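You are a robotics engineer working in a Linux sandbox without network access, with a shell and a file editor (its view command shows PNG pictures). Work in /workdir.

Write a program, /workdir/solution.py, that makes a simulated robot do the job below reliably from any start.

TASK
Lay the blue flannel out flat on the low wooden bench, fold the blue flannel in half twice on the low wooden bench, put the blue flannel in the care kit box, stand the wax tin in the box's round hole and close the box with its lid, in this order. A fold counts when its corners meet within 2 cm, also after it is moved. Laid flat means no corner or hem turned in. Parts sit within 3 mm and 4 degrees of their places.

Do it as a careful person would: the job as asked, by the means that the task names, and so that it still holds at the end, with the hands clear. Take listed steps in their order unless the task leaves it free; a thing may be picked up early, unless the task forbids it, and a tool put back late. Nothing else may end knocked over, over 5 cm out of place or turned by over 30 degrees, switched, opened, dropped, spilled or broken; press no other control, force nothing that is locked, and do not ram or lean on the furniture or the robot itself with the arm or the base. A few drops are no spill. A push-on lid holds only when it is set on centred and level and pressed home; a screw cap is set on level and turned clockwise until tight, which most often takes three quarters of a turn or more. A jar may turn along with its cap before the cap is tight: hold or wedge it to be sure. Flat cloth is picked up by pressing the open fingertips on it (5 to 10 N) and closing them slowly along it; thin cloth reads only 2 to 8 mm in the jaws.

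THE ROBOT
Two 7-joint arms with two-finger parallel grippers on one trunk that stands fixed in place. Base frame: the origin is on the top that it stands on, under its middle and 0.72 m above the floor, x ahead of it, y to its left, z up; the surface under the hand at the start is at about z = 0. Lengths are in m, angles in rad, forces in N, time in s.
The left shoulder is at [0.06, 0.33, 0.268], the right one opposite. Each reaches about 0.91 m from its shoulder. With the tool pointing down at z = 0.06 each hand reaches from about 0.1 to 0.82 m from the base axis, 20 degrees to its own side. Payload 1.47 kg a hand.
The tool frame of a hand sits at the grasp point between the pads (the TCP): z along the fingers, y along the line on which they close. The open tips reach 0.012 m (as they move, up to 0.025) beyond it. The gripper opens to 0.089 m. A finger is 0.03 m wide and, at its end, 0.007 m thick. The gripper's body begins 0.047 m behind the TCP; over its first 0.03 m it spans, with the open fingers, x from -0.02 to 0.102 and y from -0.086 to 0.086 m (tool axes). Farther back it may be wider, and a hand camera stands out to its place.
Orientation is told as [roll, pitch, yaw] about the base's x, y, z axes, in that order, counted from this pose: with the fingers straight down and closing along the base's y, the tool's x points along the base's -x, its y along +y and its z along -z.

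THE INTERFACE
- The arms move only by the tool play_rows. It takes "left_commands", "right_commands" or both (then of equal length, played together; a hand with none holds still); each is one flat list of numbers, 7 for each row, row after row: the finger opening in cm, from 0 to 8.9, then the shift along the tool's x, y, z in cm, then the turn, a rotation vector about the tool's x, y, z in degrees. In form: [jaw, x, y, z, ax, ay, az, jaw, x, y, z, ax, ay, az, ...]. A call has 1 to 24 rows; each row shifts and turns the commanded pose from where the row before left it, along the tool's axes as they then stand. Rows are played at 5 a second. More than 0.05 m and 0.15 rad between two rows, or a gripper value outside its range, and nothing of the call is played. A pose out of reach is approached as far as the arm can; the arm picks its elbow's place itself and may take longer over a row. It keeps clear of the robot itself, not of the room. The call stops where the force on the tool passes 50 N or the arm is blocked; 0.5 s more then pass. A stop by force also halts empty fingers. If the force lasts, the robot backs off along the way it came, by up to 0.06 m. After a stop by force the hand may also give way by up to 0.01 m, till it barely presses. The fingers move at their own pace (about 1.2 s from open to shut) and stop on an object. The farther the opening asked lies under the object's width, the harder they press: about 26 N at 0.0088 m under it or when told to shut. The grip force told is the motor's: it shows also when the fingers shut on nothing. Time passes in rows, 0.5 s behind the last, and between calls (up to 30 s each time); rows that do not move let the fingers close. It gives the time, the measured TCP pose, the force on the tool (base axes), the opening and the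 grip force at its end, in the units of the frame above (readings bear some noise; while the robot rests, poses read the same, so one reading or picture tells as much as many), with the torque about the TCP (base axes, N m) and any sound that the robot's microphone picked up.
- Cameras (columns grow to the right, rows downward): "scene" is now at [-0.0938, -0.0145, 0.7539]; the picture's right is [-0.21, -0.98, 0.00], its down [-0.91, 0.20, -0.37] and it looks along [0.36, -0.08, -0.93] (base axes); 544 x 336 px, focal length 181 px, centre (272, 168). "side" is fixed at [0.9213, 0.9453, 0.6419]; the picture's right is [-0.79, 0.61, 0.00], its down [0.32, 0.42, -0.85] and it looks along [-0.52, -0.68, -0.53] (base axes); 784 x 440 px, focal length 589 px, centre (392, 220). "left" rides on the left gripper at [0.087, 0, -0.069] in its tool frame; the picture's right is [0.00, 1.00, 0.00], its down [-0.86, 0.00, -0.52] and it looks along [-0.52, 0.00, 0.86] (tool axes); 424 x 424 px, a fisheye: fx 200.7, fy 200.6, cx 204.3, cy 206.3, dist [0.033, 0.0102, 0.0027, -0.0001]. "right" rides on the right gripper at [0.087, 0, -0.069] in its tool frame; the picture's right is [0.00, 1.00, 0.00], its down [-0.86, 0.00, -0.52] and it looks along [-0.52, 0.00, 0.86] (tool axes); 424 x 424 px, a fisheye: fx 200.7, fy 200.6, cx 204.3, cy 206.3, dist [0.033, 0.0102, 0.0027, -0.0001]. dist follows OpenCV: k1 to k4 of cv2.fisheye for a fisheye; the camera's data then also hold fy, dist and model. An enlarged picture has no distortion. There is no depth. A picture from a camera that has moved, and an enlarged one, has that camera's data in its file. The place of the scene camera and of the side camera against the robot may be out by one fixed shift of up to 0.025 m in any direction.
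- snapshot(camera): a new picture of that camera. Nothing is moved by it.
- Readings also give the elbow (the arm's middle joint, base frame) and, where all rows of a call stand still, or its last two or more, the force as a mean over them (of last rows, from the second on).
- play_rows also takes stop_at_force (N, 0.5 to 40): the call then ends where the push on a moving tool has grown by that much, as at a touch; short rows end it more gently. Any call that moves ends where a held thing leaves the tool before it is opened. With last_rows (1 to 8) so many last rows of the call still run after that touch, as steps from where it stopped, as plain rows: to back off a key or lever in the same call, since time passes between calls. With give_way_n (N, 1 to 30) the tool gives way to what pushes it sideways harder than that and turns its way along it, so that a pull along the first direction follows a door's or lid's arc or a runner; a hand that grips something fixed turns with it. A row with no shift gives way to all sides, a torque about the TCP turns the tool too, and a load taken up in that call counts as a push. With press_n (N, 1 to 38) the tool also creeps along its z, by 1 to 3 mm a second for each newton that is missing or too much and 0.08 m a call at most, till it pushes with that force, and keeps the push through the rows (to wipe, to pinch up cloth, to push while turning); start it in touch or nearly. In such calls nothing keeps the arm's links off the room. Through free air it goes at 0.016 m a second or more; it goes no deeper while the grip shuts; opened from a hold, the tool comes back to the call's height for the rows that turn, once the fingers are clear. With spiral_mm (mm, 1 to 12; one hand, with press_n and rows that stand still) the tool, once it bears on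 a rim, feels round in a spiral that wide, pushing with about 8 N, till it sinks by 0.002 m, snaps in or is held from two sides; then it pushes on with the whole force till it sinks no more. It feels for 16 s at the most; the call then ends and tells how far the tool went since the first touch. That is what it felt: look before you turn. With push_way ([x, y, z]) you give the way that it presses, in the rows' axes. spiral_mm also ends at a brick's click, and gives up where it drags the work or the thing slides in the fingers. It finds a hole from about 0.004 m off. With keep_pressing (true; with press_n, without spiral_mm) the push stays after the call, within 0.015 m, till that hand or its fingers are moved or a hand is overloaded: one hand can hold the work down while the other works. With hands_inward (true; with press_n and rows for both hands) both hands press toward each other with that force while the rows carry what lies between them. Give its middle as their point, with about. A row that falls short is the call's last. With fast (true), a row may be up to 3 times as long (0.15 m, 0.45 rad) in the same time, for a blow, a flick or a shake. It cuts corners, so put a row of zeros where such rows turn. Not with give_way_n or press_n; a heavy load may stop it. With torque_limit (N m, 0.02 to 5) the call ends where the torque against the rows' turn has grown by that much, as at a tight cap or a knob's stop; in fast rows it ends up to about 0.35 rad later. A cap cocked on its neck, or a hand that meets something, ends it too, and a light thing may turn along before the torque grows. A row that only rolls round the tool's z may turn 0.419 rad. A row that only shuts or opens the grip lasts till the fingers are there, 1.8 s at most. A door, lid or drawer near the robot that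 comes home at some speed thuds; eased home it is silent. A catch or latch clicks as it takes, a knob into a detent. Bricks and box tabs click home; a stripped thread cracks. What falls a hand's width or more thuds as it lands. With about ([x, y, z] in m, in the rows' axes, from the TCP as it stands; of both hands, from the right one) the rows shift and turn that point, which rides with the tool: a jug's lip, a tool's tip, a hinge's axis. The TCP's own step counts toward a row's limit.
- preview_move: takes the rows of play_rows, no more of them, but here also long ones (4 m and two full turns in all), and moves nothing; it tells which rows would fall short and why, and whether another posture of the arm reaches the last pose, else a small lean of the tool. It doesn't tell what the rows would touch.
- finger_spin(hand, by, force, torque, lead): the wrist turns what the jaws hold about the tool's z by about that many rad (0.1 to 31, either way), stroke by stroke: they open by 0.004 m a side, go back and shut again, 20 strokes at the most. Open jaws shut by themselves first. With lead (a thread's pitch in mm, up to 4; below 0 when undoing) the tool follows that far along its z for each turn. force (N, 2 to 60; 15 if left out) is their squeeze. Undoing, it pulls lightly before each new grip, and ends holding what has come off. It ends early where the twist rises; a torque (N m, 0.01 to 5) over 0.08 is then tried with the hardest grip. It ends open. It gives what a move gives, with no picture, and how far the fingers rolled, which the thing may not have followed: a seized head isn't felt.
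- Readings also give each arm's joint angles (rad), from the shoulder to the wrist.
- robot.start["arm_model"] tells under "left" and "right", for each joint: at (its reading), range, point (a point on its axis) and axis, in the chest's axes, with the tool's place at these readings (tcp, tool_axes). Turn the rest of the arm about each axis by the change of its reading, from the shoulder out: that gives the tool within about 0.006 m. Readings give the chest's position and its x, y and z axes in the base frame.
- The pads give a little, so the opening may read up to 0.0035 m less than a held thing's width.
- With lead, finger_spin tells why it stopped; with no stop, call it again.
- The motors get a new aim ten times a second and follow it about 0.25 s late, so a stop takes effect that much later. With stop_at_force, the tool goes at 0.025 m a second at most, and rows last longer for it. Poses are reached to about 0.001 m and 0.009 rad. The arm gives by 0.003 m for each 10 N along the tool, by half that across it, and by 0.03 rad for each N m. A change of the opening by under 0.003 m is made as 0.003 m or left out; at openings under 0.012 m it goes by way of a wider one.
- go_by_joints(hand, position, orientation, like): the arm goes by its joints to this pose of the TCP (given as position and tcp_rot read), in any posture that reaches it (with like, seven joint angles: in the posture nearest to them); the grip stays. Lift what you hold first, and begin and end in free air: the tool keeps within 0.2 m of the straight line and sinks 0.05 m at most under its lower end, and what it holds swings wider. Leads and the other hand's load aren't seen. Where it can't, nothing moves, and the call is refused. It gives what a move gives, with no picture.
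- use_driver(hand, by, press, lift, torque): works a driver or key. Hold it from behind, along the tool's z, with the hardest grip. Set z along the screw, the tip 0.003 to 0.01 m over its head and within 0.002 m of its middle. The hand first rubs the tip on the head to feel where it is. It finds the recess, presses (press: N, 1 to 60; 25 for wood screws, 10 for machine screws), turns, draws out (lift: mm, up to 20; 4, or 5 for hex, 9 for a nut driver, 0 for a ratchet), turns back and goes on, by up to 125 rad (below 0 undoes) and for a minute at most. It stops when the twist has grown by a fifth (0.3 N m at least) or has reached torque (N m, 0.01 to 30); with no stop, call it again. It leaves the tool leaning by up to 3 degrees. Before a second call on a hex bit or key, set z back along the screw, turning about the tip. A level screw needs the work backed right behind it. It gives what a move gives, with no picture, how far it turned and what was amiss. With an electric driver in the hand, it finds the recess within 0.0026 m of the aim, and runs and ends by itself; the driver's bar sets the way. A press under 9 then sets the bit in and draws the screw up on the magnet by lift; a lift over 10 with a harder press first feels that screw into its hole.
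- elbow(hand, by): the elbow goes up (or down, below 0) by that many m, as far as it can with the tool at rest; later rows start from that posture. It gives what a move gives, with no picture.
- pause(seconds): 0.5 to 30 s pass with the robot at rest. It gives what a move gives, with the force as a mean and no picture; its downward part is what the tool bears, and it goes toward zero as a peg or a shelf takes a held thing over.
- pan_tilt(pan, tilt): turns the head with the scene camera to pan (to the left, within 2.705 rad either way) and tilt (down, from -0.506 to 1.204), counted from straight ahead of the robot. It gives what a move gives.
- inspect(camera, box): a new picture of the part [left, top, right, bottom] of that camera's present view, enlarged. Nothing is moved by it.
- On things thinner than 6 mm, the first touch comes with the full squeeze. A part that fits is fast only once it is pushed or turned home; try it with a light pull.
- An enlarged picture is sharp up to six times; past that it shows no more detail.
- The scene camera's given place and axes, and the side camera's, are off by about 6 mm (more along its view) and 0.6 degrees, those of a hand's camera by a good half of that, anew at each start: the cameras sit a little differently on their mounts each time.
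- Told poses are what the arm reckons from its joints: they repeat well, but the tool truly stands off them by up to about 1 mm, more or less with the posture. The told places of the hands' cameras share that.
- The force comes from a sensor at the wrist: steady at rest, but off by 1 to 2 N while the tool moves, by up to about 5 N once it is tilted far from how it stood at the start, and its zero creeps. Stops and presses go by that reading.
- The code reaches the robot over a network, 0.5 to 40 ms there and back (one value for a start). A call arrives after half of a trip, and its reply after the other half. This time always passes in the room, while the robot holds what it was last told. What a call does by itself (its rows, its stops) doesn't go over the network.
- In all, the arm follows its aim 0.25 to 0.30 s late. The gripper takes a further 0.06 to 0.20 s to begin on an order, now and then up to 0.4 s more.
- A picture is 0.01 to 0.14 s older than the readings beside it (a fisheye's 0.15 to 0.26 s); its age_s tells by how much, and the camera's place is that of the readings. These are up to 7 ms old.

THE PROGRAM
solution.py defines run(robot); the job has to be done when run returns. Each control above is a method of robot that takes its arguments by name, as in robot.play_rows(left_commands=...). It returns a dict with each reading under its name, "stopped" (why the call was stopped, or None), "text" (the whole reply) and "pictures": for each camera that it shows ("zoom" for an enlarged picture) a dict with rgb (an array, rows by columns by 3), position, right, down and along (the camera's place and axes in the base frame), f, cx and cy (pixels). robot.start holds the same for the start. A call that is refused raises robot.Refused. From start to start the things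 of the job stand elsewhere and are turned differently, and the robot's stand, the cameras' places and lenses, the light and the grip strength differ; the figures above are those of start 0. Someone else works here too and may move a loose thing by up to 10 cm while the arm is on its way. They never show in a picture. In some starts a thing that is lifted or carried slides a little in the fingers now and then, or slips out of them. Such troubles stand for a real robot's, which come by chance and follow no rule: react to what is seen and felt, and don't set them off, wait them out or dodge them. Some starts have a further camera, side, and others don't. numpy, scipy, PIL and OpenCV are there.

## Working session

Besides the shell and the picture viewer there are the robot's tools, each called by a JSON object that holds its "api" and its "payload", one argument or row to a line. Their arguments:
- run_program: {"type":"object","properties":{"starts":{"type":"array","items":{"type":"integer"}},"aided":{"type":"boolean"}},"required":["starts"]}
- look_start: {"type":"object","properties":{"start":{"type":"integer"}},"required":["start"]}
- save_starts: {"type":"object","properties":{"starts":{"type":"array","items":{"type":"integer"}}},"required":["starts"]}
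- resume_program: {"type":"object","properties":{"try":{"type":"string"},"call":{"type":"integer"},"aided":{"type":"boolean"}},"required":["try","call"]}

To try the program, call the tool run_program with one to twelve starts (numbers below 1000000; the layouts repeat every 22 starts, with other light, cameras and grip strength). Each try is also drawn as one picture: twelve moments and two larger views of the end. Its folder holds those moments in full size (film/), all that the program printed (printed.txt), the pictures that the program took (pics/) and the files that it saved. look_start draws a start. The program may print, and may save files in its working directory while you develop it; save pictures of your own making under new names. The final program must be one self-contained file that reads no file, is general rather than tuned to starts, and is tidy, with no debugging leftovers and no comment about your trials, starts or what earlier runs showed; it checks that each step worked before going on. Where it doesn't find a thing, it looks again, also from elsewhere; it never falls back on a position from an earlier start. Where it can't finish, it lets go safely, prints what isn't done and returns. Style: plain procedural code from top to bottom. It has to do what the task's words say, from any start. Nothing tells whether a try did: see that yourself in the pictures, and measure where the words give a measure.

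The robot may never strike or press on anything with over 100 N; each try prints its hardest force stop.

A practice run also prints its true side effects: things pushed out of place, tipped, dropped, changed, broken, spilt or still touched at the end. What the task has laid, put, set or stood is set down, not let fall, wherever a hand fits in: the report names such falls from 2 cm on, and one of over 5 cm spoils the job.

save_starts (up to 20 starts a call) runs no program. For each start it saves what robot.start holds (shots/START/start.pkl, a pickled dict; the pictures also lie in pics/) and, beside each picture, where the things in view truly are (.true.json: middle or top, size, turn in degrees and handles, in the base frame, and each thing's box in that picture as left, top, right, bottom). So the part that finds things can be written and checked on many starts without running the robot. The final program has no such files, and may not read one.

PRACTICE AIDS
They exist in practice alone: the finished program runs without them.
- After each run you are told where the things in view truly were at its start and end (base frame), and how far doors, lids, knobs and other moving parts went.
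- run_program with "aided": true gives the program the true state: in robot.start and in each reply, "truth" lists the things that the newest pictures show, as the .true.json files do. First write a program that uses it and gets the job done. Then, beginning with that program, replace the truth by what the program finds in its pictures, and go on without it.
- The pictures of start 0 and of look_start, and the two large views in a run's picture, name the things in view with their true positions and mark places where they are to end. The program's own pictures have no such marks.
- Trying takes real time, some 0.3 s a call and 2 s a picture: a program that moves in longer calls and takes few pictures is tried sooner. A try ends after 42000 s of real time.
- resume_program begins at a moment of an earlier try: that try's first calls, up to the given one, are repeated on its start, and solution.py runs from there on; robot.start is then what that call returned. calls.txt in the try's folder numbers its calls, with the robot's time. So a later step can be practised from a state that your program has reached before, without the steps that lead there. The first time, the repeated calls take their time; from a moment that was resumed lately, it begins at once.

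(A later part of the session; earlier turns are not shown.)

View /tmp/a.png

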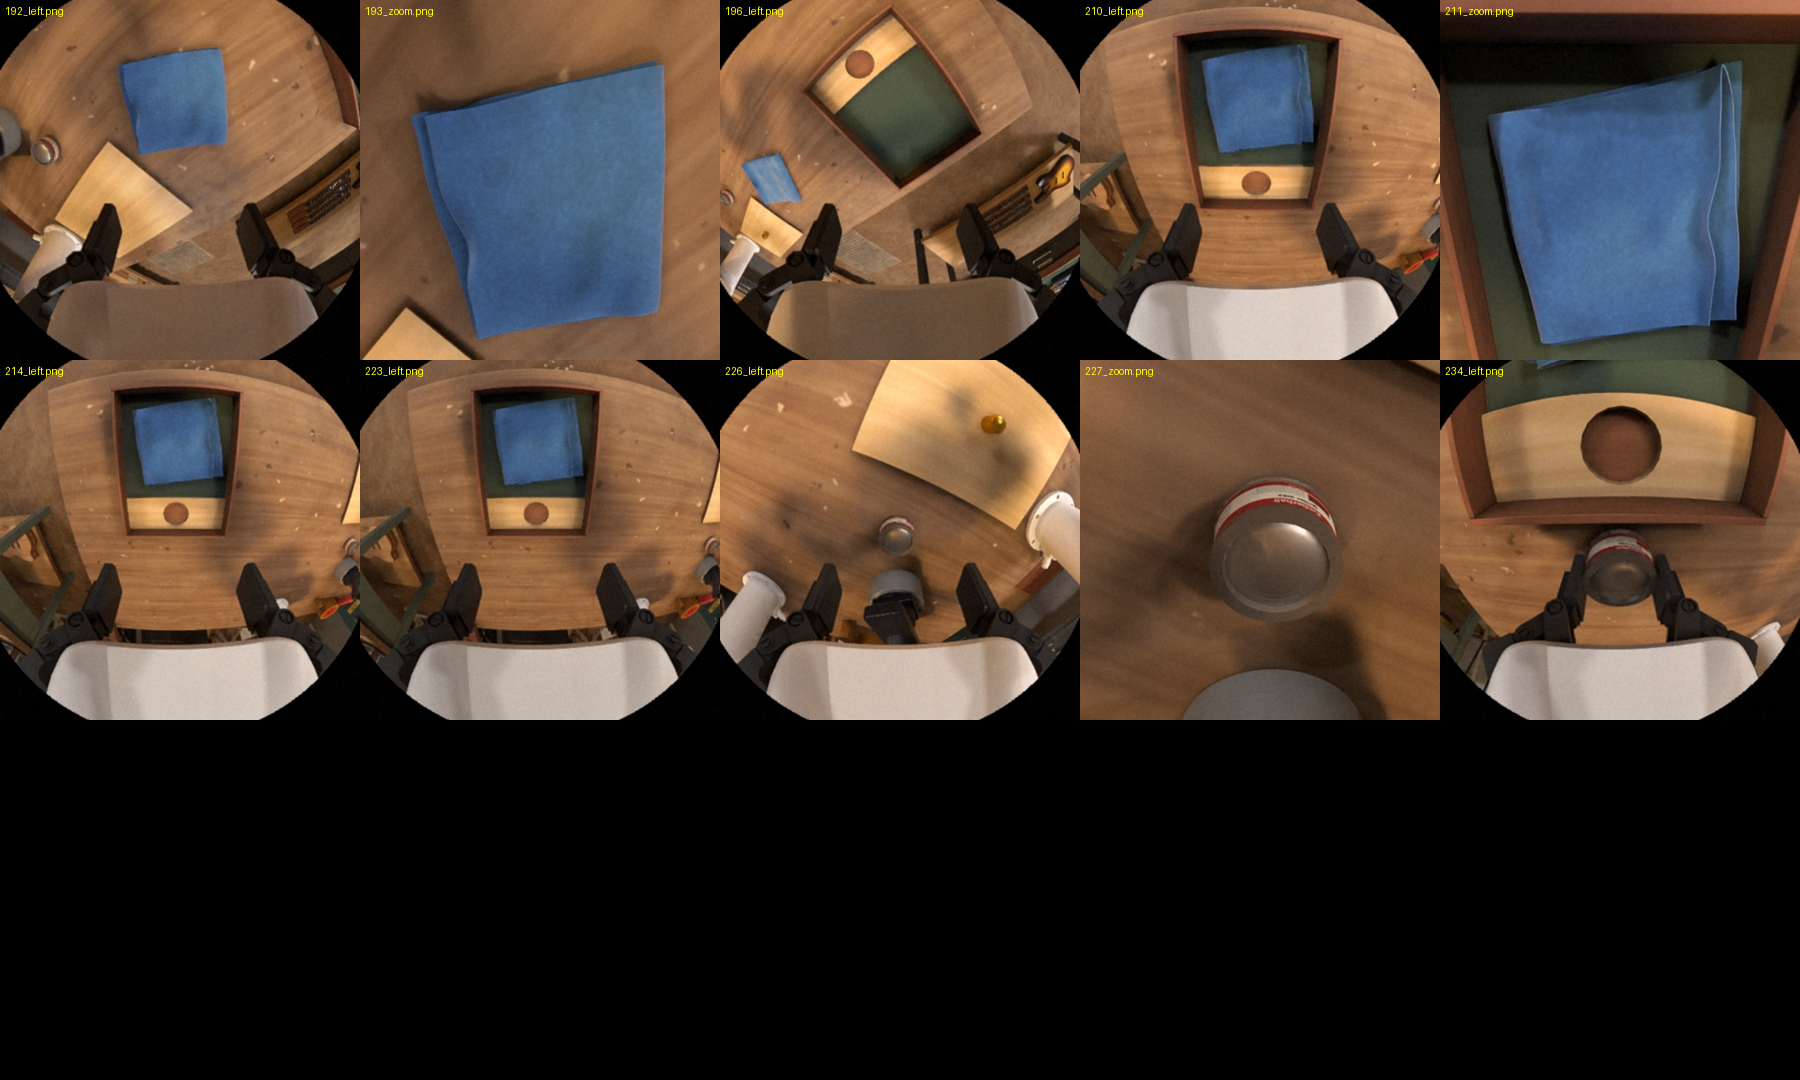

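```bash
cd /workdir; python3 - <<'EOF'
import glob
from PIL import Image, ImageDraw
fs=[f for f in sorted(glob.glob('runs/080_start272/pics/*.png'), key=lambda f:int(f.split('/')[-1].split('_')[0])) if 235<=int(f.split('/')[-1].split('_')[0])<=330][:15]
W=Image.new('RGB',(5*360,3*360))
for i,f in enumerate(fs):
    im=Image.open(f).convert('RGB').resize((360,360)); ImageDraw.Draw(im).text((5,5),f.split('/')[-1],fill=(255,255,0)); W.paste(im,(i%5*360,i//5*360))
W.save('/tmp/a.png')
EOF
cat runs/080_start272/pics/234_left.json | head -c 600; echo; sed -n 1,30p src/rigid.py; grep -n "^def \|^[A-Z_]* = " src/motion.py; sed -n 1,60p mock.py
```

```text
{"position": [0.6176, 0.324, 0.1267], "right": [-0.7118, -0.7024, -0.003], "down": [-0.6024, 0.6084, 0.5168], "along": [-0.3612, 0.3696, -0.8562], "f": 200.7, "cx": 204.3, "cy": 206.3, "fy": 200.6, "dist": [0.033, 0.0102, 0.0027, -0.0001], "model": "fisheye", "age_s": 0.209}

# ---------------------------------------------------------------- seeing the box, the lid and the tin
# A place is [x, y, yaw, z, tilt about its x, tilt about its y]. The box's own y points to the end with the round hole.

BOX = np.array([0.212, 0.282])   # the lid has the same outline
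RIM, WALL, INSERT, FLOOR = 0.044, 0.006, 0.015, 0.005
HOLE = np.array([0.0, 0.1, INSERT - RIM])
LID_TOP, LID_SEATED = 0.010, 0.048
TIN_RADIUS, TIN_TOP, HOLE_RADIUS = 0.026, 0.032, 0.027
TIN_RINGS = (0.0205, TIN_RADIUS)
MAST_RADIUS = 0.07               # of the foot of the mast that carries the robot's head
YELLOW, BLUISH = np.array([-1.0, 2.0, -1.0]), np.array([-1.0, 0.0, 1.0])
MAPLE = YELLOW + [0, 0.25, 0]
BENCH = np.zeros(3)              # the logarithm of the bench's colour


def learn_bench(pics):
    colours = []
    for pic in pics:
        image, valid, _ = top_view(pic, pic["position"], 0.25, 0.0, 0.005)
        colours.append(np.log(image[valid] + 3))
    colours = np.vstack(colours)
    level = colours.mean(1, keepdims=True)
    BENCH[:] = np.median(colours - level, 0) + np.median(level)


def mosaic(pics, centre, half, z, cell):
    """The colours of a plane against the bench's, each cell from the picture that sees it most steeply."""
    best, colour = 0.0, 0.0
    for pic in pics:
6:STILL = np.array([0.003, 0.003, 0.003, 0.02, 0.02, 0.02])
9:def call(name, **arguments):
19:def other(hand):
23:def heading(angle):
27:def angle_of(v):
31:def wrap(angle, period=2 * np.pi):
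35:def left_of(v):
39:def pose(xy, z, yaw, jaw, toward=(0.0, 0.0)):
45:def toward_of(p):
49:def tool_axes(p):
53:def pose_of(tip, axes, about, jaw):
61:def measured(hand):
68:def width(hand):
72:def holds(hand):
76:def must(stopped):
81:def changed(p, xy=None, z=None, yaw=None, jaw=None, toward=None):
86:def play(tracks, **options):
109:def move(paths, step=0.04, turn=0.13, jaw_step=1.0, rest=0, **options):
125:def segment_gap(a, b, c, d):
135:def reach_room(hand, xy, leaning=0.0):
141:def pair_room(left, right):
146:def hand_balls(hand, p):
158:def hands_gap(left, right):
163:def way_gap(left, right):
169:def wrist_turn(hand, p):
175:def wrist_room(hand, path):
180:def leaned(hand, p):
190:def within_reach(hand, p):
195:def turned(path, by):
199:def best_turn(hand, path, period=np.pi):
206:def best_turns(paths):
221:def within_turn(hand, xy, yaw):
226:def parked(hand):
231:def arc(hand, start, end):
238:def go(hand, p):
255:def route_gap(route):
264:def travel(goals):
278:def picture(camera, box=None):
285:def enlarged(pic, points):
293:def look_pose(hand, xy, height, yaw, ahead=None, aside=0.0):
303:def look_from(hand, p):
309:def look_down(xy, height, yaw=None, **offsets):
"""Kinematic stand-in for the robot with a crude renderer: lets all code paths run and checks row limits."""
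import sys,pickle,numpy as np,glob,json,os,cv2
from scipy.spatial.transform import Rotation as Rot
R0=np.diag([-1.,1,-1])
rng=np.random.default_rng(0)
TEX=1+0.12*cv2.GaussianBlur(rng.normal(size=(1600,1600)),(0,0),2)*5
def H(a): return np.array([np.cos(a),np.sin(a)])
def rect(c,yaw,a,b): u,v=H(yaw)*a/2,H(yaw+np.pi/2)*b/2; return np.array([u+v,v-u,-u-v,u-v])+c[:2]
class Mock:
    class Refused(Exception): pass
    def __init__(s,i):
        s.start=pickle.load(open(f'/workdir/shots/{i}/start.pkl','rb')); th={}
        for f in glob.glob(f'/workdir/shots/{i}/pics/*.true.json'):
            for t in json.load(open(f))['things']: th[t['name']]=t
        s.r={k:v for k,v in s.start.items() if k!='pictures'}
        s.box=np.r_[np.array(th['care kit box inside']['top'][:2])+[-.0248,.0248],np.pi/4,0]
        s.lid=np.r_[th['maple box lid']['centre'][:2],np.radians(th['maple box lid']['yaw']),0]; s.tin=np.r_[th['red wax tin']['centre'][:2],0,0]
        oc=np.array(th['blue flannel']['own_corners'])[:,:2]; d=oc[2]-oc[3]; n=np.array([d[1],-d[0]])/np.linalg.norm(d)*0.13
        s.cloth=np.array([oc[3]+n,oc[2]+n,oc[2],oc[3]]); s.own=None; s.held=None; s.cam=s.start['pictures']['left']; s.tell(); s.start['truth']=s.r['truth']; s.start['pictures']={}
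    def tell(s):
        oc=np.c_[s.cloth if s.own is None else s.own,[0]*4]
        s.r['truth']=[dict(name='blue flannel',own_corners=oc.tolist(),centre=[*s.cloth.mean(0),0],top_z=.01,lies_open=.99)]+[dict(name=n,centre=[*p[:2],p[3]],yaw=np.degrees(p[2]),tilt=0) for n,p in(('care kit box',s.box),('maple box lid',s.lid),('red wax tin',s.tin))]
    def pose(s,h): return np.array(s.r[h+'_position']),Rot.from_euler('xyz',s.r[h+'_tcp_rot']).as_matrix()@R0
    def play_rows(s,fast=False,**k):
        s.r['stopped']=None
        for h in('left','right'):
            if h+'_commands' not in k: continue
            rows=np.array(k[h+'_commands']).reshape(-1,7); assert len(rows)<=24
            p,R=s.pose(h); q=list(s.r[h+'_joint angles']); sh=np.array([.06,.33 if h=='left' else -.33]); q[2]=0
            for r in rows:
                m=3 if fast else 1
                assert np.linalg.norm(r[1:4])<=5*m and np.radians(np.linalg.norm(r[4:]))<=.15*m and 0<=r[0]<=8.9,r
                a0=np.arctan2(*(p[:2]-sh)[::-1]); dp=R@r[1:4]/100; p=p+dp;R=R@Rot.from_rotvec(r[4:],degrees=True).as_matrix()
                q[6]+=(-np.radians(r[6])-(np.arctan2(*(p[:2]-sh)[::-1])-a0))*(1 if h=='left' else -1)
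                w=p-0.0*R[:,2]-0.3*R[:,2]; d=np.linalg.norm([np.linalg.norm(w[:2]-sh)-0.076,w[2]-0.321])
                if d>0.655 or abs(q[6])>3.05: print('  !! out of range',h,p.round(3),round(d,3),round(q[6],2))
                if h=='left':
                    if s.held is not None: s.held+=[dp[0],dp[1],-np.radians(r[6]),dp[2]]
                    if r[0]>0.1: s.held=None
                    elif s.held is None:
                        for t in(s.tin,s.lid):
                            if np.linalg.norm(t[:2]-p[:2])<.01 and p[2]<t[3]+.05: s.held=t
            if k.get('stop_at_force') in (3,4) and h=='left':
                dz=(0.053 if s.held is s.lid else 0.018 if s.held is s.tin else 0.048 if s.lid[3]>0.02 else 0.037)+0.025-p[2]; p=p+[0,0,dz]
                if s.held is not None: s.held[3]+=dz
            if k.get('press_n') and p[2]<0.04: p[2]=0.0263
            s.r[h+'_position']=list(p);s.r[h+'_tcp_rot']=list(Rot.from_matrix(R@R0).as_euler('xyz'));s.r[h+'_joint angles']=q
            s.r[h+'_grip_width']=max(rows[-1,0]/100,.004 if (k.get('press_n') or 9)>6 else .0025) if s.held is None or h=='right' else (.051 if s.held is s.tin else .02);s.r[h+'_grasp_force']=25
        s.r['clock']+=len(rows)*.2+.5
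        return dict(s.r,pictures={})
    def go_by_joints(s,hand,position,orientation,like):
        p0,R0_=s.pose(hand); s.r['stopped']=None; s.r[hand+'_joint angles']=list(like); s.r[hand+'_position']=list(position); s.r[hand+'_tcp_rot']=list(orientation); s.r['clock']+=1.5
        p,R=s.pose(hand); sh=np.array([.06,.33 if hand=='left' else -.33]); w=p-0.3*R[:,2]; d=np.linalg.norm([np.linalg.norm(w[:2]-sh)-0.076,w[2]-0.321])
        if d>0.655 or abs(like[6])>3.05: print('  !! joints out of range',hand,p.round(3),round(d,3),round(like[6],2))
        if hand=='left' and s.held is not None: s.held+=[*(p-p0)[:2],np.arctan2(R[1,0],R[0,0])-np.arctan2(R0_[1,0],R0_[0,0]),(p-p0)[2]]
        return dict(s.r,pictures={})
    def pause(s,seconds): return dict(s.r,pictures={})
    def camera(s,h):
        p,R=s.pose(h); al=np.array([-.52,0,.854]); return dict(s.cam,position=p+R@[.087,0,-.069],right=R[:,1],along=R@al,down=R@np.cross(al,[0,1,0]))
    def render(s,c):
```

View /tmp/a.png

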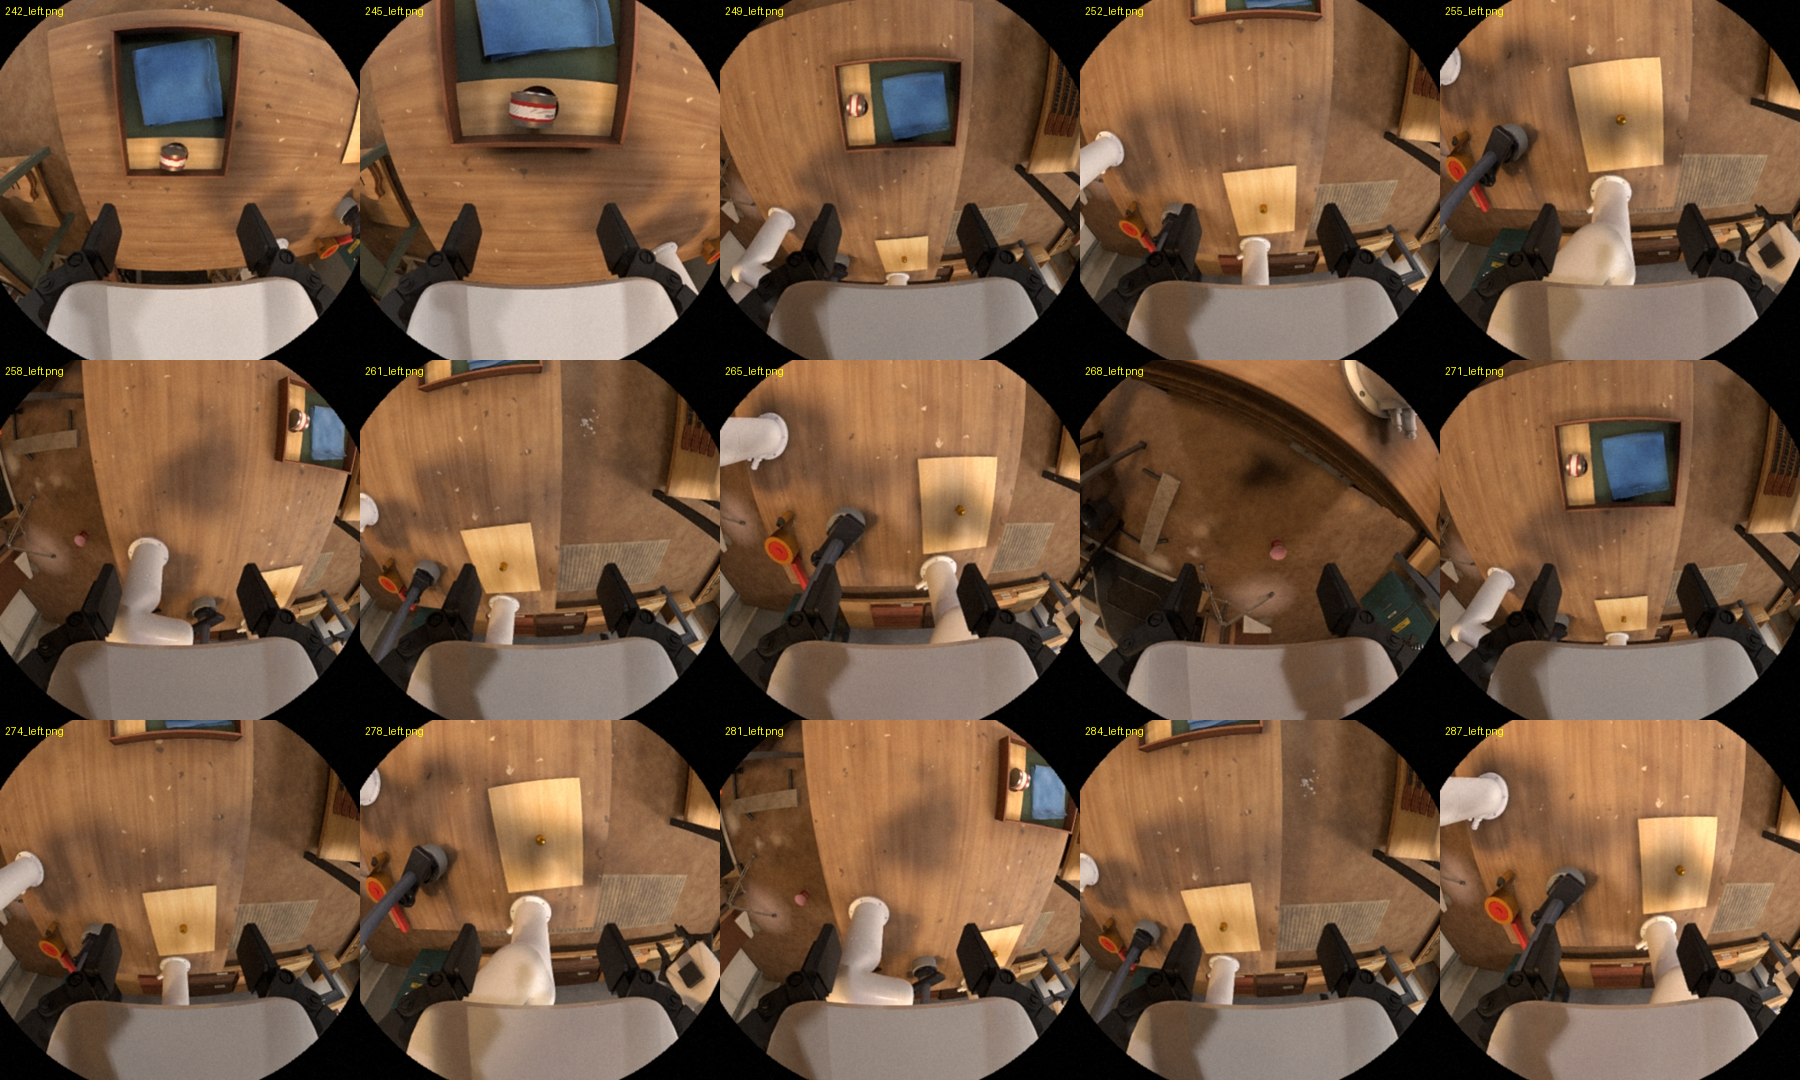

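```bash
cd /workdir; for d in runs/075_start* runs/079_start* runs/076_start*; do echo -n "$d "; awk '/STAT/{f=1} f' $d/log.txt | grep -E "^ *[0-9]+s s(3|None|-1) .*L[0-9]" | tail -1 | cut -c1-135; echo; done | grep s3; sed -n '/^def folds_shown/,/^def [a-eg-z]/p' src/clothvis.py; python3 - <<'EOF'
import glob
from PIL import Image, ImageDraw
fs=[f for f in sorted(glob.glob('runs/080_start265/pics/*zoom.png'), key=lambda f:int(f.split('/')[-1].split('_')[0])) if 105<=int(f.split('/')[-1].split('_')[0])][:32]
W=Image.new('RGB',(8*230,4*230))
for i,f in enumerate(fs):
    im=Image.open(f).convert('RGB').resize((230,230)); ImageDraw.Draw(im).text((5,5),f.split('/')[-1],fill=(255,255,0)); W.paste(im,(i%8*230,i//8*230))
W.save('/tmp/a.png')
fs=[f for f in sorted(glob.glob('runs/080_start270/pics/*zoom.png'), key=lambda f:int(f.split('/')[-1].split('_')[0]))]
fs=fs[::max(1,len(fs)//32+ (len(fs)%32>0))][:32]
W=Image.new('RGB',(8*230,4*230))
for i,f in enumerate(fs):
    im=Image.open(f).convert('RGB').resize((230,230)); ImageDraw.Draw(im).text((5,5),f.split('/')[-1],fill=(255,255,0)); W.paste(im,(i%8*230,i//8*230))
W.save('/tmp/b.png')
EOF
```

```text
runs/075_start199  290s s3 a0.26 [34] o0.26 z30: L160 0(7 1 z6) 1(-21 3 z25) 2(7 -4 z23) 3(7 1 z8) 
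runs/075_start200  325s s3 a0.26 [24] o0.26 z24: L155 0(4 2 z6) 1(-12 -2 z24) 2(6 -2 z23) 3(2 2 z11) 
runs/075_start201  317s s3 a0.26 [19] o0.26 z25: L156 0(1 4 z6) 1(-4 -3 z19) 2(3 -3 z23) 3(-1 3 z10) 
runs/075_start204  362s s3 a0.26 [20] o0.26 z26: L157 0(2 4 z7) 1(-9 -3 z22) 2(4 -6 z23) 3(2 4 z10) 
runs/075_start205  290s s3 a0.25 [16] o0.25 z30: L153 0(4 -1 z6) 1(-2 -1 z21) 2(-3 3 z20) 3(1 -1 z10) 
runs/075_start206  274s s3 a0.25 [14] o0.26 z29: L153 0(2 -0 z6) 1(-0 0 z20) 2(3 1 z20) 3(-5 -1 z10) 
runs/075_start208  343s s3 a0.26 [21] o0.25 z31: L155 0(4 4 z6) 1(-9 -5 z21) 2(2 -2 z23) 3(3 3 z9) 
runs/075_start210  415s s3 a0.27 [23] o0.26 z30: L157 0(-6 0 z6) 1(4 -3 z24) 2(9 -3 z19) 3(-7 6 z6) 
runs/075_start211  286s s3 a0.26 [22] o0.26 z25: L157 0(-1 7 z6) 1(-2 -7 z21) 2(3 -6 z23) 3(0 5 z8) 
runs/075_start213  366s s3 a0.25 [17] o0.26 z25: L153 0(2 2 z6) 1(-5 -2 z21) 2(2 -2 z22) 3(0 2 z11) 
runs/075_start214  285s s3 a0.25 [19] o0.25 z27: L152 0(1 2 z6) 1(-4 -4 z23) 2(1 -1 z24) 3(2 2 z9) 
runs/075_start218  296s s3 a0.26 [17] o0.26 z23: L153 0(2 1 z6) 1(-5 1 z19) 2(2 -2 z23) 3(2 1 z9) 
runs/079_start242  275s s3 a0.25 [18] o0.24 z31: L152 0(2 1 z6) 1(2 -3 z24) 2(2 -0 z22) 3(-5 3 z8) 
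runs/079_start246  275s s3 a0.26 [18] o0.25 z29: L156 0(1 2 z6) 1(-9 -2 z13) 2(6 -2 z23) 3(1 2 z8) 
runs/079_start247  290s s3 a0.26 [15] o0.26 z25: L153 0(2 1 z6) 1(-8 2 z17) 2(4 -2 z21) 3(3 -1 z9) 
runs/079_start251  281s s3 a0.26 [17] o0.24 z24: L153 0(3 -0 z6) 1(-7 1 z17) 2(1 -1 z23) 3(3 -0 z8) 
runs/079_start253  279s s3 a0.26 [16] o0.25 z27: L157 0(3 -3 z6) 1(-4 4 z19) 2(-1 2 z19) 3(2 -3 z10) 
runs/079_start255  276s s3 a0.26 [22] o0.26 z34: L155 0(-9 2 z6) 1(7 -2 z15) 2(11 -2 z14) 3(-9 1 z8) 
runs/079_start256  262s s3 a0.26 [11] o0.26 z28: L153 0(-3 0 z6) 1(0 -0 z16) 2(5 -0 z9) 3(-2 0 z8) 
runs/079_start259  319s s3 a0.26 [15] o0.26 z22: L153 0(1 0 z6) 1(-5 -0 z20) 2(2 -2 z20) 3(1 2 z10) 
runs/079_start260  280s s3 a0.25 [16] o0.25 z29: L153 0(1 0 z6) 1(-0 -2 z22) 2(-2 0 z22) 3(1 2 z9) 
runs/079_start261  244s s3 a0.26 [15] o0.26 z22: L152 0(0 1 z6) 1(-3 0 z20) 2(1 -1 z21) 3(2 1 z9) 
runs/079_start263  241s s3 a0.26 [14] o0.26 z28: L155 0(-0 -1 z6) 1(-7 3 z17) 2(7 0 z15) 3(0 -2 z8) 
runs/076_start220  276s s3 a0.26 [30] o0.26 z27: L156 0(7 -4 z6) 1(-18 8 z14) 2(3 -1 z27) 3(9 -3 z9) 
runs/076_start221  293s s3 a0.26 [22] o0.26 z28: L158 0(5 -3 z6) 1(-14 5 z13) 2(3 2 z21) 3(6 -3 z11) 
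runs/076_start224  259s s3 a0.27 [35] o0.27 z29: L164 0(14 0 z6) 1(-17 -1 z22) 2(-11 1 z19) 3(13 -1 z10) 
runs/076_start225  292s s3 a0.26 [16] o0.26 z26: L153 0(4 0 z6) 1(-10 0 z14) 2(3 -0 z21) 3(3 -0 z8) 
runs/076_start229  288s s3 a0.26 [19] o0.26 z27: L155 0(2 1 z6) 1(-9 -2 z21) 2(3 -0 z21) 3(3 1 z10) 
runs/076_start231  289s s3 a0.26 [25] o0.26 z28: L154 0(3 1 z6) 1(-14 -3 z24) 2(6 2 z17) 3(4 0 z8) 
runs/076_start233  292s s3 a0.26 [15] o0.25 z26: L153 0(2 1 z6) 1(-7 -1 z16) 2(2 -1 z21) 3(2 1 z8) 
runs/076_start234  266s s3 a0.26 [22] o0.26 z26: L154 0(3 2 z6) 1(-10 -2 z23) 2(3 -0 z23) 3(4 1 z9) 
runs/076_start237  361s s3 a0.26 [35] o0.26 z26: L156 0(9 -2 z6) 1(-19 4 z26) 2(2 -1 z25) 3(8 -1 z9) 
runs/076_start239  246s s3 a0.26 [16] o0.26 z27: L155 0(0 4 z6) 1(-7 0 z18) 2(6 -5 z18) 3(1 1 z9) 
runs/076_start241  257s s3 a0.26 [15] o0.26 z23: L157 0(2 -2 z6) 1(-8 5 z14) 2(3 2 z16) 3(2 -5 z10) 
def folds_shown(view, slack=0.0):
    """How many neat folds the outline tells of: 0 where the flannel lies flat, None where it is neither flat nor neatly folded."""
    sides, share, gap = np.sort(side_lengths(corners_of(view))), view["area"] / SIDE**2, bluntness(view)
    short, long = np.sort(side_lengths(frame_of(view))[:2])
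    log("shape", "share %.3f" % share, sides, "rect %.3f %.3f gap %.4f" % (short, long, gap))
    if share > 0.965 and sides[0] > 0.2845 and gap < 0.008 + slack:
        return 0
    if 0.47 < share and short < 0.157 and 0.286 < sides[2] and long < 0.317 and gap < 0.012:
        return 1
    if 0.215 < share and long < 0.165 and gap < 0.016:
        return 2
    return None
```

View /tmp/a.png

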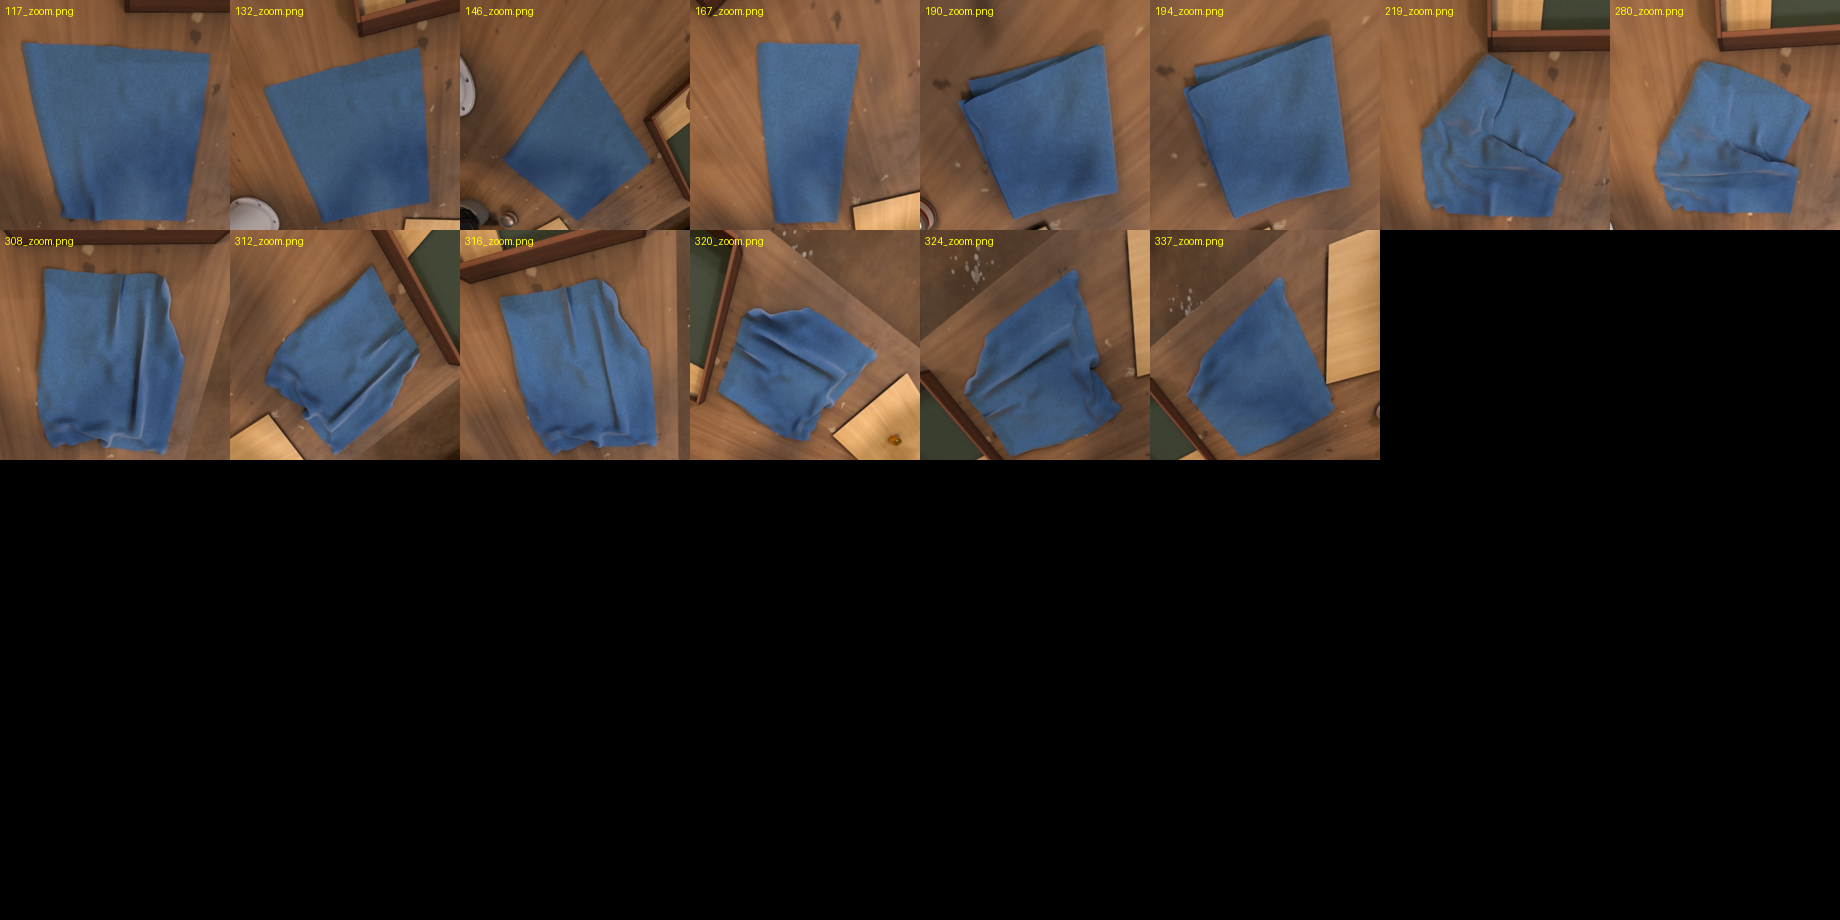

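View /tmp/b.png

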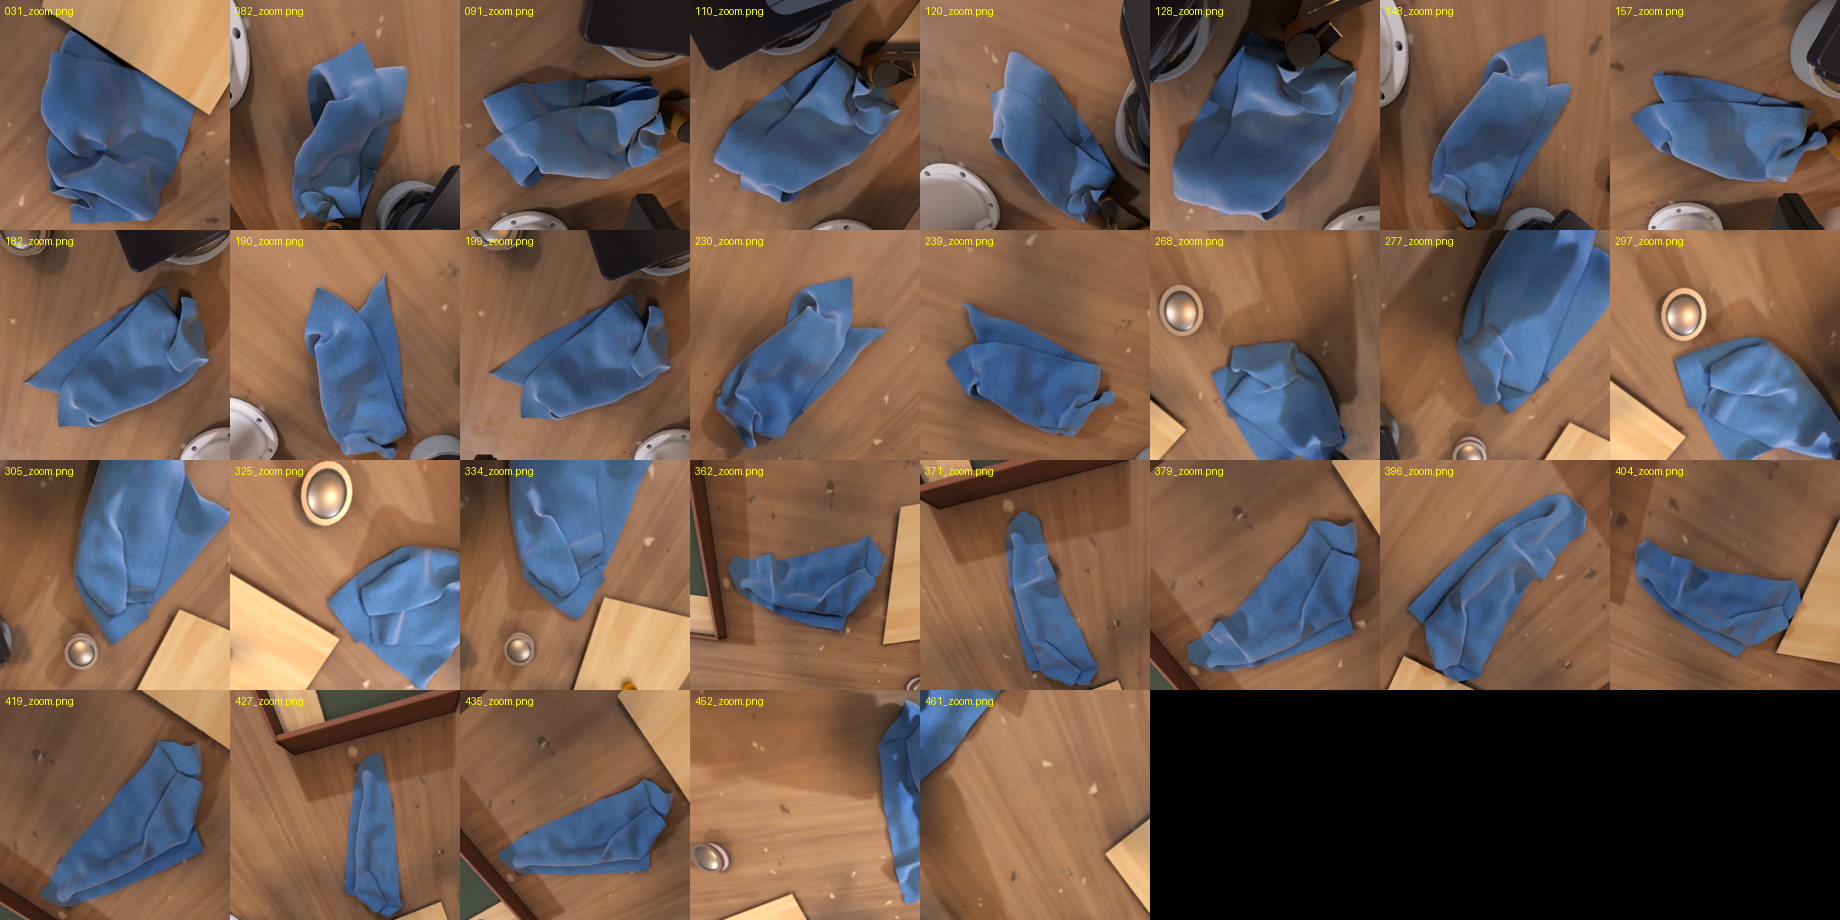

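```bash
cd /workdir; sed -n 255,466p src/clothact.py; sed -n '/^def drag_end/,/^def /p' src/plan.py
```

```text
        pulls.append((np.array(ROBOT["right_wrist_force"]) - ROBOT["left_wrist_force"])[:2] @ along / 2)
        if pulls[-1] > min(pulls[0], 0.3) + 0.6:
            break
    log("span", 2 * half, np.round(pulls, 2))
    STAT.append("span%.0f" % (2000 * half))
    return half - 0.002 * (pulls[-1] > 2)


def lay_out(plan):
    """Lifts the flannel by the two corners held and lays it down, its lower hem grazing the bench so that it trails."""
    paths, along, back = plan["paths"], plan["along"], plan["back"]
    must(move({hand: leaned(hand, path[3]) for hand, path in paths.items()}, step=0.025))
    if not all(map(holds, HANDS)):
        raise Trouble("a corner slipped out of the fingers")
    half = pull_taut(plan)
    must(move({hand: [leaned(hand, changed(paths[hand][5], xy=plan["line"] + back * behind + sign * along * half, z=z))
                      for behind, z in plan.get("descent", ((0.22, 0.237), (0.03, 0.022), (0, 0.007)))] for hand, sign in zip(HANDS, (1, -1))}, step=0.03))
    let_go(HANDS)
    AT.update(flannel=plan["centre"], hem=-back, creases=plan.get("creases", []))


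def spread(view, misses, teased):
    """Takes the flannel by two neighbouring corners and lays it out; tells what came of it. Where one slips, the other is kept."""
    first, corners, plan, look_again = first_corner(view, misses)
    pleated = {hand: corner for hand, corner in corners.items() if "doubt" in corner and min(corner["runs"]) < (52, 32, 0)[min(teased, 2)]}
    if pleated and view["area"] < 0.9 * SIDE**2:
        tease(pleated)
        return "teased"
    path = plan["paths"][first]
    corner, near = dict(corners[first], grip=path[0]), corners[other(first)]["point"]
    if not take_corner(first, corner, misses):
        return "missed"
    misses = 0
    must(move({first: [leaned(first, changed(p, z=0.012 + 0.018 * look_again, jaw=0)) for p in path[:2]] + [leaned(first, path[1])]}, step=0.025))
    for _ in range(4):
        if look_again:
            corners, plan = second_corner(first, carried_corner(corner, measured(first)), near, misses)
        hand, look_again, corner = other(first), True, dict(corner, side=corners[first]["side"])
        corners = {first: corner, hand: dict(corners[hand], grip=plan["paths"][hand][2])}
        near = corners[hand]["point"]
        if not take_corner(hand, corners[hand], misses):
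            misses += 1
            continue
        try:
            lay_out(plan)
            return "spread"
        except Trouble:
            STAT.append("slip")
            if holds("left") == holds("right"):
                raise
        first = "left" if holds("left") else "right"
        corner = corners[first]
        move({other(first): leaned(other(first), changed(measured(other(first)), z=max(measured(other(first))[2], 0.12), jaw=0.04))})
        travel({})
        end = dragged(first, carried_corner(corner, measured(first)), hanging_anchor(first))
        end[3] = within_turn(first, end[:2], end[3])
        trail(first, end)
        near = end[:2] + 0.26 * unit(hanging_anchor(first) - end[:2])
    raise Trouble("the flannel would not spread")


def peel_plan(view, out):
    """Two places on the flannel along the side that faces out, and the hands' paths from there to the work place; or None."""
    spots, reach = view["points"][cv2.distanceTransform(view["mask"], cv2.DIST_L2, 3) > 24][::3, :2], view["outline"] @ out
    bared = 2 * np.clip(np.ptp(reach) - 0.15, 0, 0.014) * (len(AT["creases"]) == 1)
    spots = spots[spots @ out < reach.max() - 0.024 - bared]
    if not len(spots):
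        return None
    ends = np.array([spots[(spots @ (out + 0.7 * sign * left_of(out))).argmax()] for sign in (1, -1)])
    ends = max(ends, ends[::-1], key=lambda ends: pair_room(*ends))
    across, half = unit(ends[0] - ends[1]), np.linalg.norm(ends[0] - ends[1]) / 2
    if not 0.04 < half < 0.135:
        return None
    trailing = -np.sign(left_of(across) @ out)
    centre, along = work_place(trailing)
    back, turn = trailing * left_of(along), wrap(angle_of(along) - angle_of(across))
    line, lean = centre - back * (SIDE / 2 - 0.03), np.clip(10 * (0.075 - half), 0, 0.25)
    for askew in sorted(product((0, 1.1, -1.1), repeat=2), key=np.linalg.norm):
        paths = {}
        for hand, end, sign, by in zip(HANDS, ends, (1, -1), askew):
            yaw = angle_of(-sign * across) + by
            grip = leaned(hand, pose(end, 0.005, yaw, 0.035, -lean * heading(yaw)))
            top, down = (leaned(hand, pose(line + behind * back + half * sign * along, z, yaw + turn, 0, -lean * heading(yaw + turn)))
                         for behind, z in ((0.36, 0.34), (0, 0.01)))
            paths[hand] = [changed(grip, z=0.1), grip, grip, leaned(hand, changed(grip, z=0.16, jaw=0)), top, down]
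        paths = all(finger_room(path[1]) > 0.002 and reach_room(hand, path[1][:2], 0.04) > 0 for hand, path in paths.items()) and best_turns(paths)
        if paths:
            STAT.append("askew%.1f/%.1f" % askew)
            return {"paths": paths, "centre": centre, "along": along, "back": back, "line": line, "halves": np.arange(half - 0.002, 0.137, 0.006),
                    "creases": [spun(way, turn) for way in AT["creases"] if way @ out > -0.7], "descent": ((0.24, 0.27), (0.01, 0.04), (-0.008, 0.025), (0, 0.007))}
    return None


def peel(view):
    """Lifts the flannel by two places of its top layer, so that its folds fall open, and lays it out. It is taken at the
    side opposite its last crease, else at its longest. Tells whether the hands had room to."""
    sides = np.roll(frame_of(view), -1, 0) - frame_of(view)
    outs = np.array([-left_of(unit(side)) for side in sides])
    for k in np.argsort(outs @ (AT["creases"][-1] + AT["creases"][0] / 2) if AT["creases"] else -np.linalg.norm(sides, axis=1)):
        plan = peel_plan(view, outs[k])
        if plan:
            STAT.append("peel%.0f/%.0f" % (np.degrees(angle_of(outs[k])), 2000 * plan["halves"][0] + 4))
            travel({hand: path[0] for hand, path in plan["paths"].items()})
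            skim({hand: path[1] for hand, path in plan["paths"].items()}, 0.0052 if len(AT["creases"]) == 2 else 0.0033)
            lay_out(plan)
            return True
    return False


def drag_out(view):
    """Lifts the flannel with the left hand, wherever there is room to take it, and lays it down in a line."""
    depth = cv2.distanceTransform(view["mask"], cv2.DIST_L2, 3)
    spots = view["points"][depth > min(28, 0.7 * depth.max())][::7, :2]
    gaps = np.array([point_gaps(spots, thing) for thing in things()])
    gaps[0] = np.abs(gaps[0] + WALL / 2)
    room = np.minimum(gaps.min(0) - 0.035, 0.75 - np.linalg.norm(spots - SHOULDER["left"], axis=1))
    free_corner, AT["creases"] = view["centre"] - 0.04 * sum(AT["creases"]), []
    spot = spots[(np.linalg.norm(spots - view["centre"], axis=1) + 5 * (spots - view["centre"]) @ (free_corner - view["centre"]) + 10 * np.minimum(room, 0)).argmax()]
    grip = best_turn("left", leaned("left", pose(spot, 0.01, angle_of(np.subtract(*frame_of(view)[:2])), 0.035)))
    travel({"left": changed(grip, z=0.1)})
    skim({"left": grip}, 0.0033)
    must(move({"left": leaned("left", changed(grip, z=0.2, jaw=0))}, step=0.03))
    anchor = hanging_anchor("left")
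    end = drag_end("left", anchor, anchor)
    yaw = within_turn("left", end, grip[3])
    must(move({"left": leaned("left", pose((anchor + end) / 2, 0.41, yaw, 0))}, rest=4))
    trail("left", pose(end, 0.008, yaw, 0))
    let_go(["left"])


def stroke(paths, press):
    """Glides shut fingertips over the flannel, which lays over what stands up, then presses and draws them on. Tells
    whether they had room to."""
    paths = all(paths.values()) and (best_turns(paths) if len(paths) > 1 else {hand: best_turn(hand, path) for hand, path in paths.items()})
    if not paths:
        return False
    travel({hand: leaned(hand, changed(path[0], z=0.08)) for hand, path in paths.items()})
    come_down({hand: path[0] for hand, path in paths.items()})
    must(move({hand: path[1] for hand, path in paths.items()}, step=0.008))
    rows = max(7, int(np.linalg.norm([path[2] - path[1] for path in paths.values()], axis=1).max() / 0.007))
    play({hand: [path[1]] * 3 + list(np.linspace(path[1], path[2], rows)) for hand, path in paths.items()}, press_n=press)
    must(move({hand: [changed(measured(hand), z=0.04), leaned(hand, changed(measured(hand), z=0.1, jaw=0.04))] for hand in paths}))
    return True


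def free_stretch(hand, start, way, length, lead=0, height=0.007):
    """Where a stroke comes down to a height, lead millimetres along its way, and the ends of as much of it as there is
    room for; or None."""
    stops = [leaned(hand, pose(start + 0.001 * k * way, 0.005, angle_of(way) + np.pi / 2, 0)) for k in range(min(lead, 0), round(1000 * length) + 1)]
    stops = stops[:np.cumprod([finger_room(p) > 0.002 and reach_room(hand, p[:2], 0.06) > 0 for p in stops]).sum()]
    return stops and [changed(stops[:max(lead, 0) + 1][-1], z=height), stops[:max(-lead, 0) + 1][-1], stops[-1]]


def smooth(view, done):
    """Strokes the two corners of a hem outward; done holds the ways that the stroked hems faced. First comes the hem that
    the hands held, which stands up in a ridge and is pushed over inward before it is drawn out, then the shortest hem,
    then the opposite one."""
    corners, kind = corners_of(view), (0, 1, 2, 1)[len(done)]
    lengths, outward = side_lengths(corners), np.array([-left_of(unit(side)) for side in np.roll(corners, -1, 0) - corners])
    for k in np.argsort(lengths if kind == 1 else outward @ (done[-1] if kind else -AT["hem"])):
        ends, paths = max(corners[[[k, (k + 1) % 4], [(k + 1) % 4, k]]], key=lambda ends: pair_room(*ends)), {}
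        for hand, (end, far) in zip(HANDS, (ends, ends[::-1])):
            diagonal, apart = unit(end - corners.mean(0)), unit(end - far)
            if kind:
                paths[hand] = free_stretch(hand, end - 0.012 * diagonal, unit(diagonal + 0.75 * apart), 0.028 + 0.6 * (SIDE - lengths[k]), -30)
            else:
                paths[hand] = free_stretch(hand, end - 0.016 * apart - 0.015 * outward[k], unit(outward[k] + 0.2 * apart),
                                           0.024 + SIDE - min(lengths[k - 1], lengths[k - 3]), 12, 0.017)
        if stroke(paths, 4):
            STAT.append("hem%d %.0f " % (kind, 1000 * lengths[k]) + "/".join("%s%s:%.0f" % (h[0], corner_name(e), 1000 * np.linalg.norm(paths[h][2][:2] - paths[h][1][:2])) for h, e in zip(HANDS, ends)))
            return done.append(outward[k])
    raise Trouble("no hem can be stroked")


def skew(view):
    """By how much the diagonal from the first corner is longer than the other."""
    corners = corners_of(view)
    return np.linalg.norm(corners[0] - corners[2]) - np.linalg.norm(corners[1] - corners[3])


def diagonal_turn(view):
    """The direction of the diagonal from the first corner as a doubled angle, so that the other diagonal has the opposite one."""
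    corners = corners_of(view)
    return heading(2 * angle_of(corners[0] - corners[2]))


def square_up(view, excess):
    """Stretches the diagonal that is too short: cloth gives on the bias, and the corners of a skewed square don't meet in a fold."""
    corners, k, pull = corners_of(view), int(excess > 0), abs(excess) / 2.9 + 0.0044
    for inset in (0.045, 0.065, 0.085):
        for ends in sorted(corners[[[k, k + 2], [k + 2, k]]], key=lambda ends: -pair_room(*ends)):
            ways = [unit(end - corners.mean(0)) for end in ends]
            if stroke({hand: free_stretch(hand, end - inset * way, way, pull) for hand, end, way in zip(HANDS, ends, ways)}, 5):
                STAT.append("diag %s%s in%.0f pull%.1f" % (corner_name(ends[0]), corner_name(ends[1]), 1000 * inset, 1000 * pull))
                return
    raise Trouble("the flannel can't be pulled square")


# ---------------------------------------------------------------- folding the flannel

def tipped(p, way, angle):
    """The pose with the wrist tipped along way about the fingertips."""
    return pose_of(p[:3], Rot.from_rotvec(np.r_[left_of(way) * angle, 0]).as_matrix() @ tool_axes(p), p[3], p[6])


def leave_crease(hands, way, ahead, rise, opening):
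    """Opens the fingers backward and draws the hands away forward, so that the crease lies down."""
    paths = {}
    for hand in hands:
        p = changed(measured(hand), jaw=0.016)
        closing = tool_axes(p)[:, 1]
        p[:3] -= 0.004 * closing * np.sign(closing[:2] @ way)
def drag_end(hand, anchor, start):
    """Where a hand can drag the flannel to, away from the anchor, so that it trails over free bench within the other hand's reach."""
    way = heading(np.radians(np.arange(0, 360, 5)))
    end, tail, side = anchor + 0.37 * way, anchor + 0.1 * way, 0.07 * left_of(way)
    room = clearance(np.stack([end + side, tail + side, tail - side, end - side], 1))
    arms = pair_room(end, tail) if hand == "left" else pair_room(tail, end)
    best = (np.minimum(np.minimum(room, arms), 0.03) - 0.05 * np.linalg.norm(end - start, axis=1)).argmax()
    log("drag end", hand, anchor, end[best], room[best], arms[best])
    return end[best]


def spun(vectors, turn):
```

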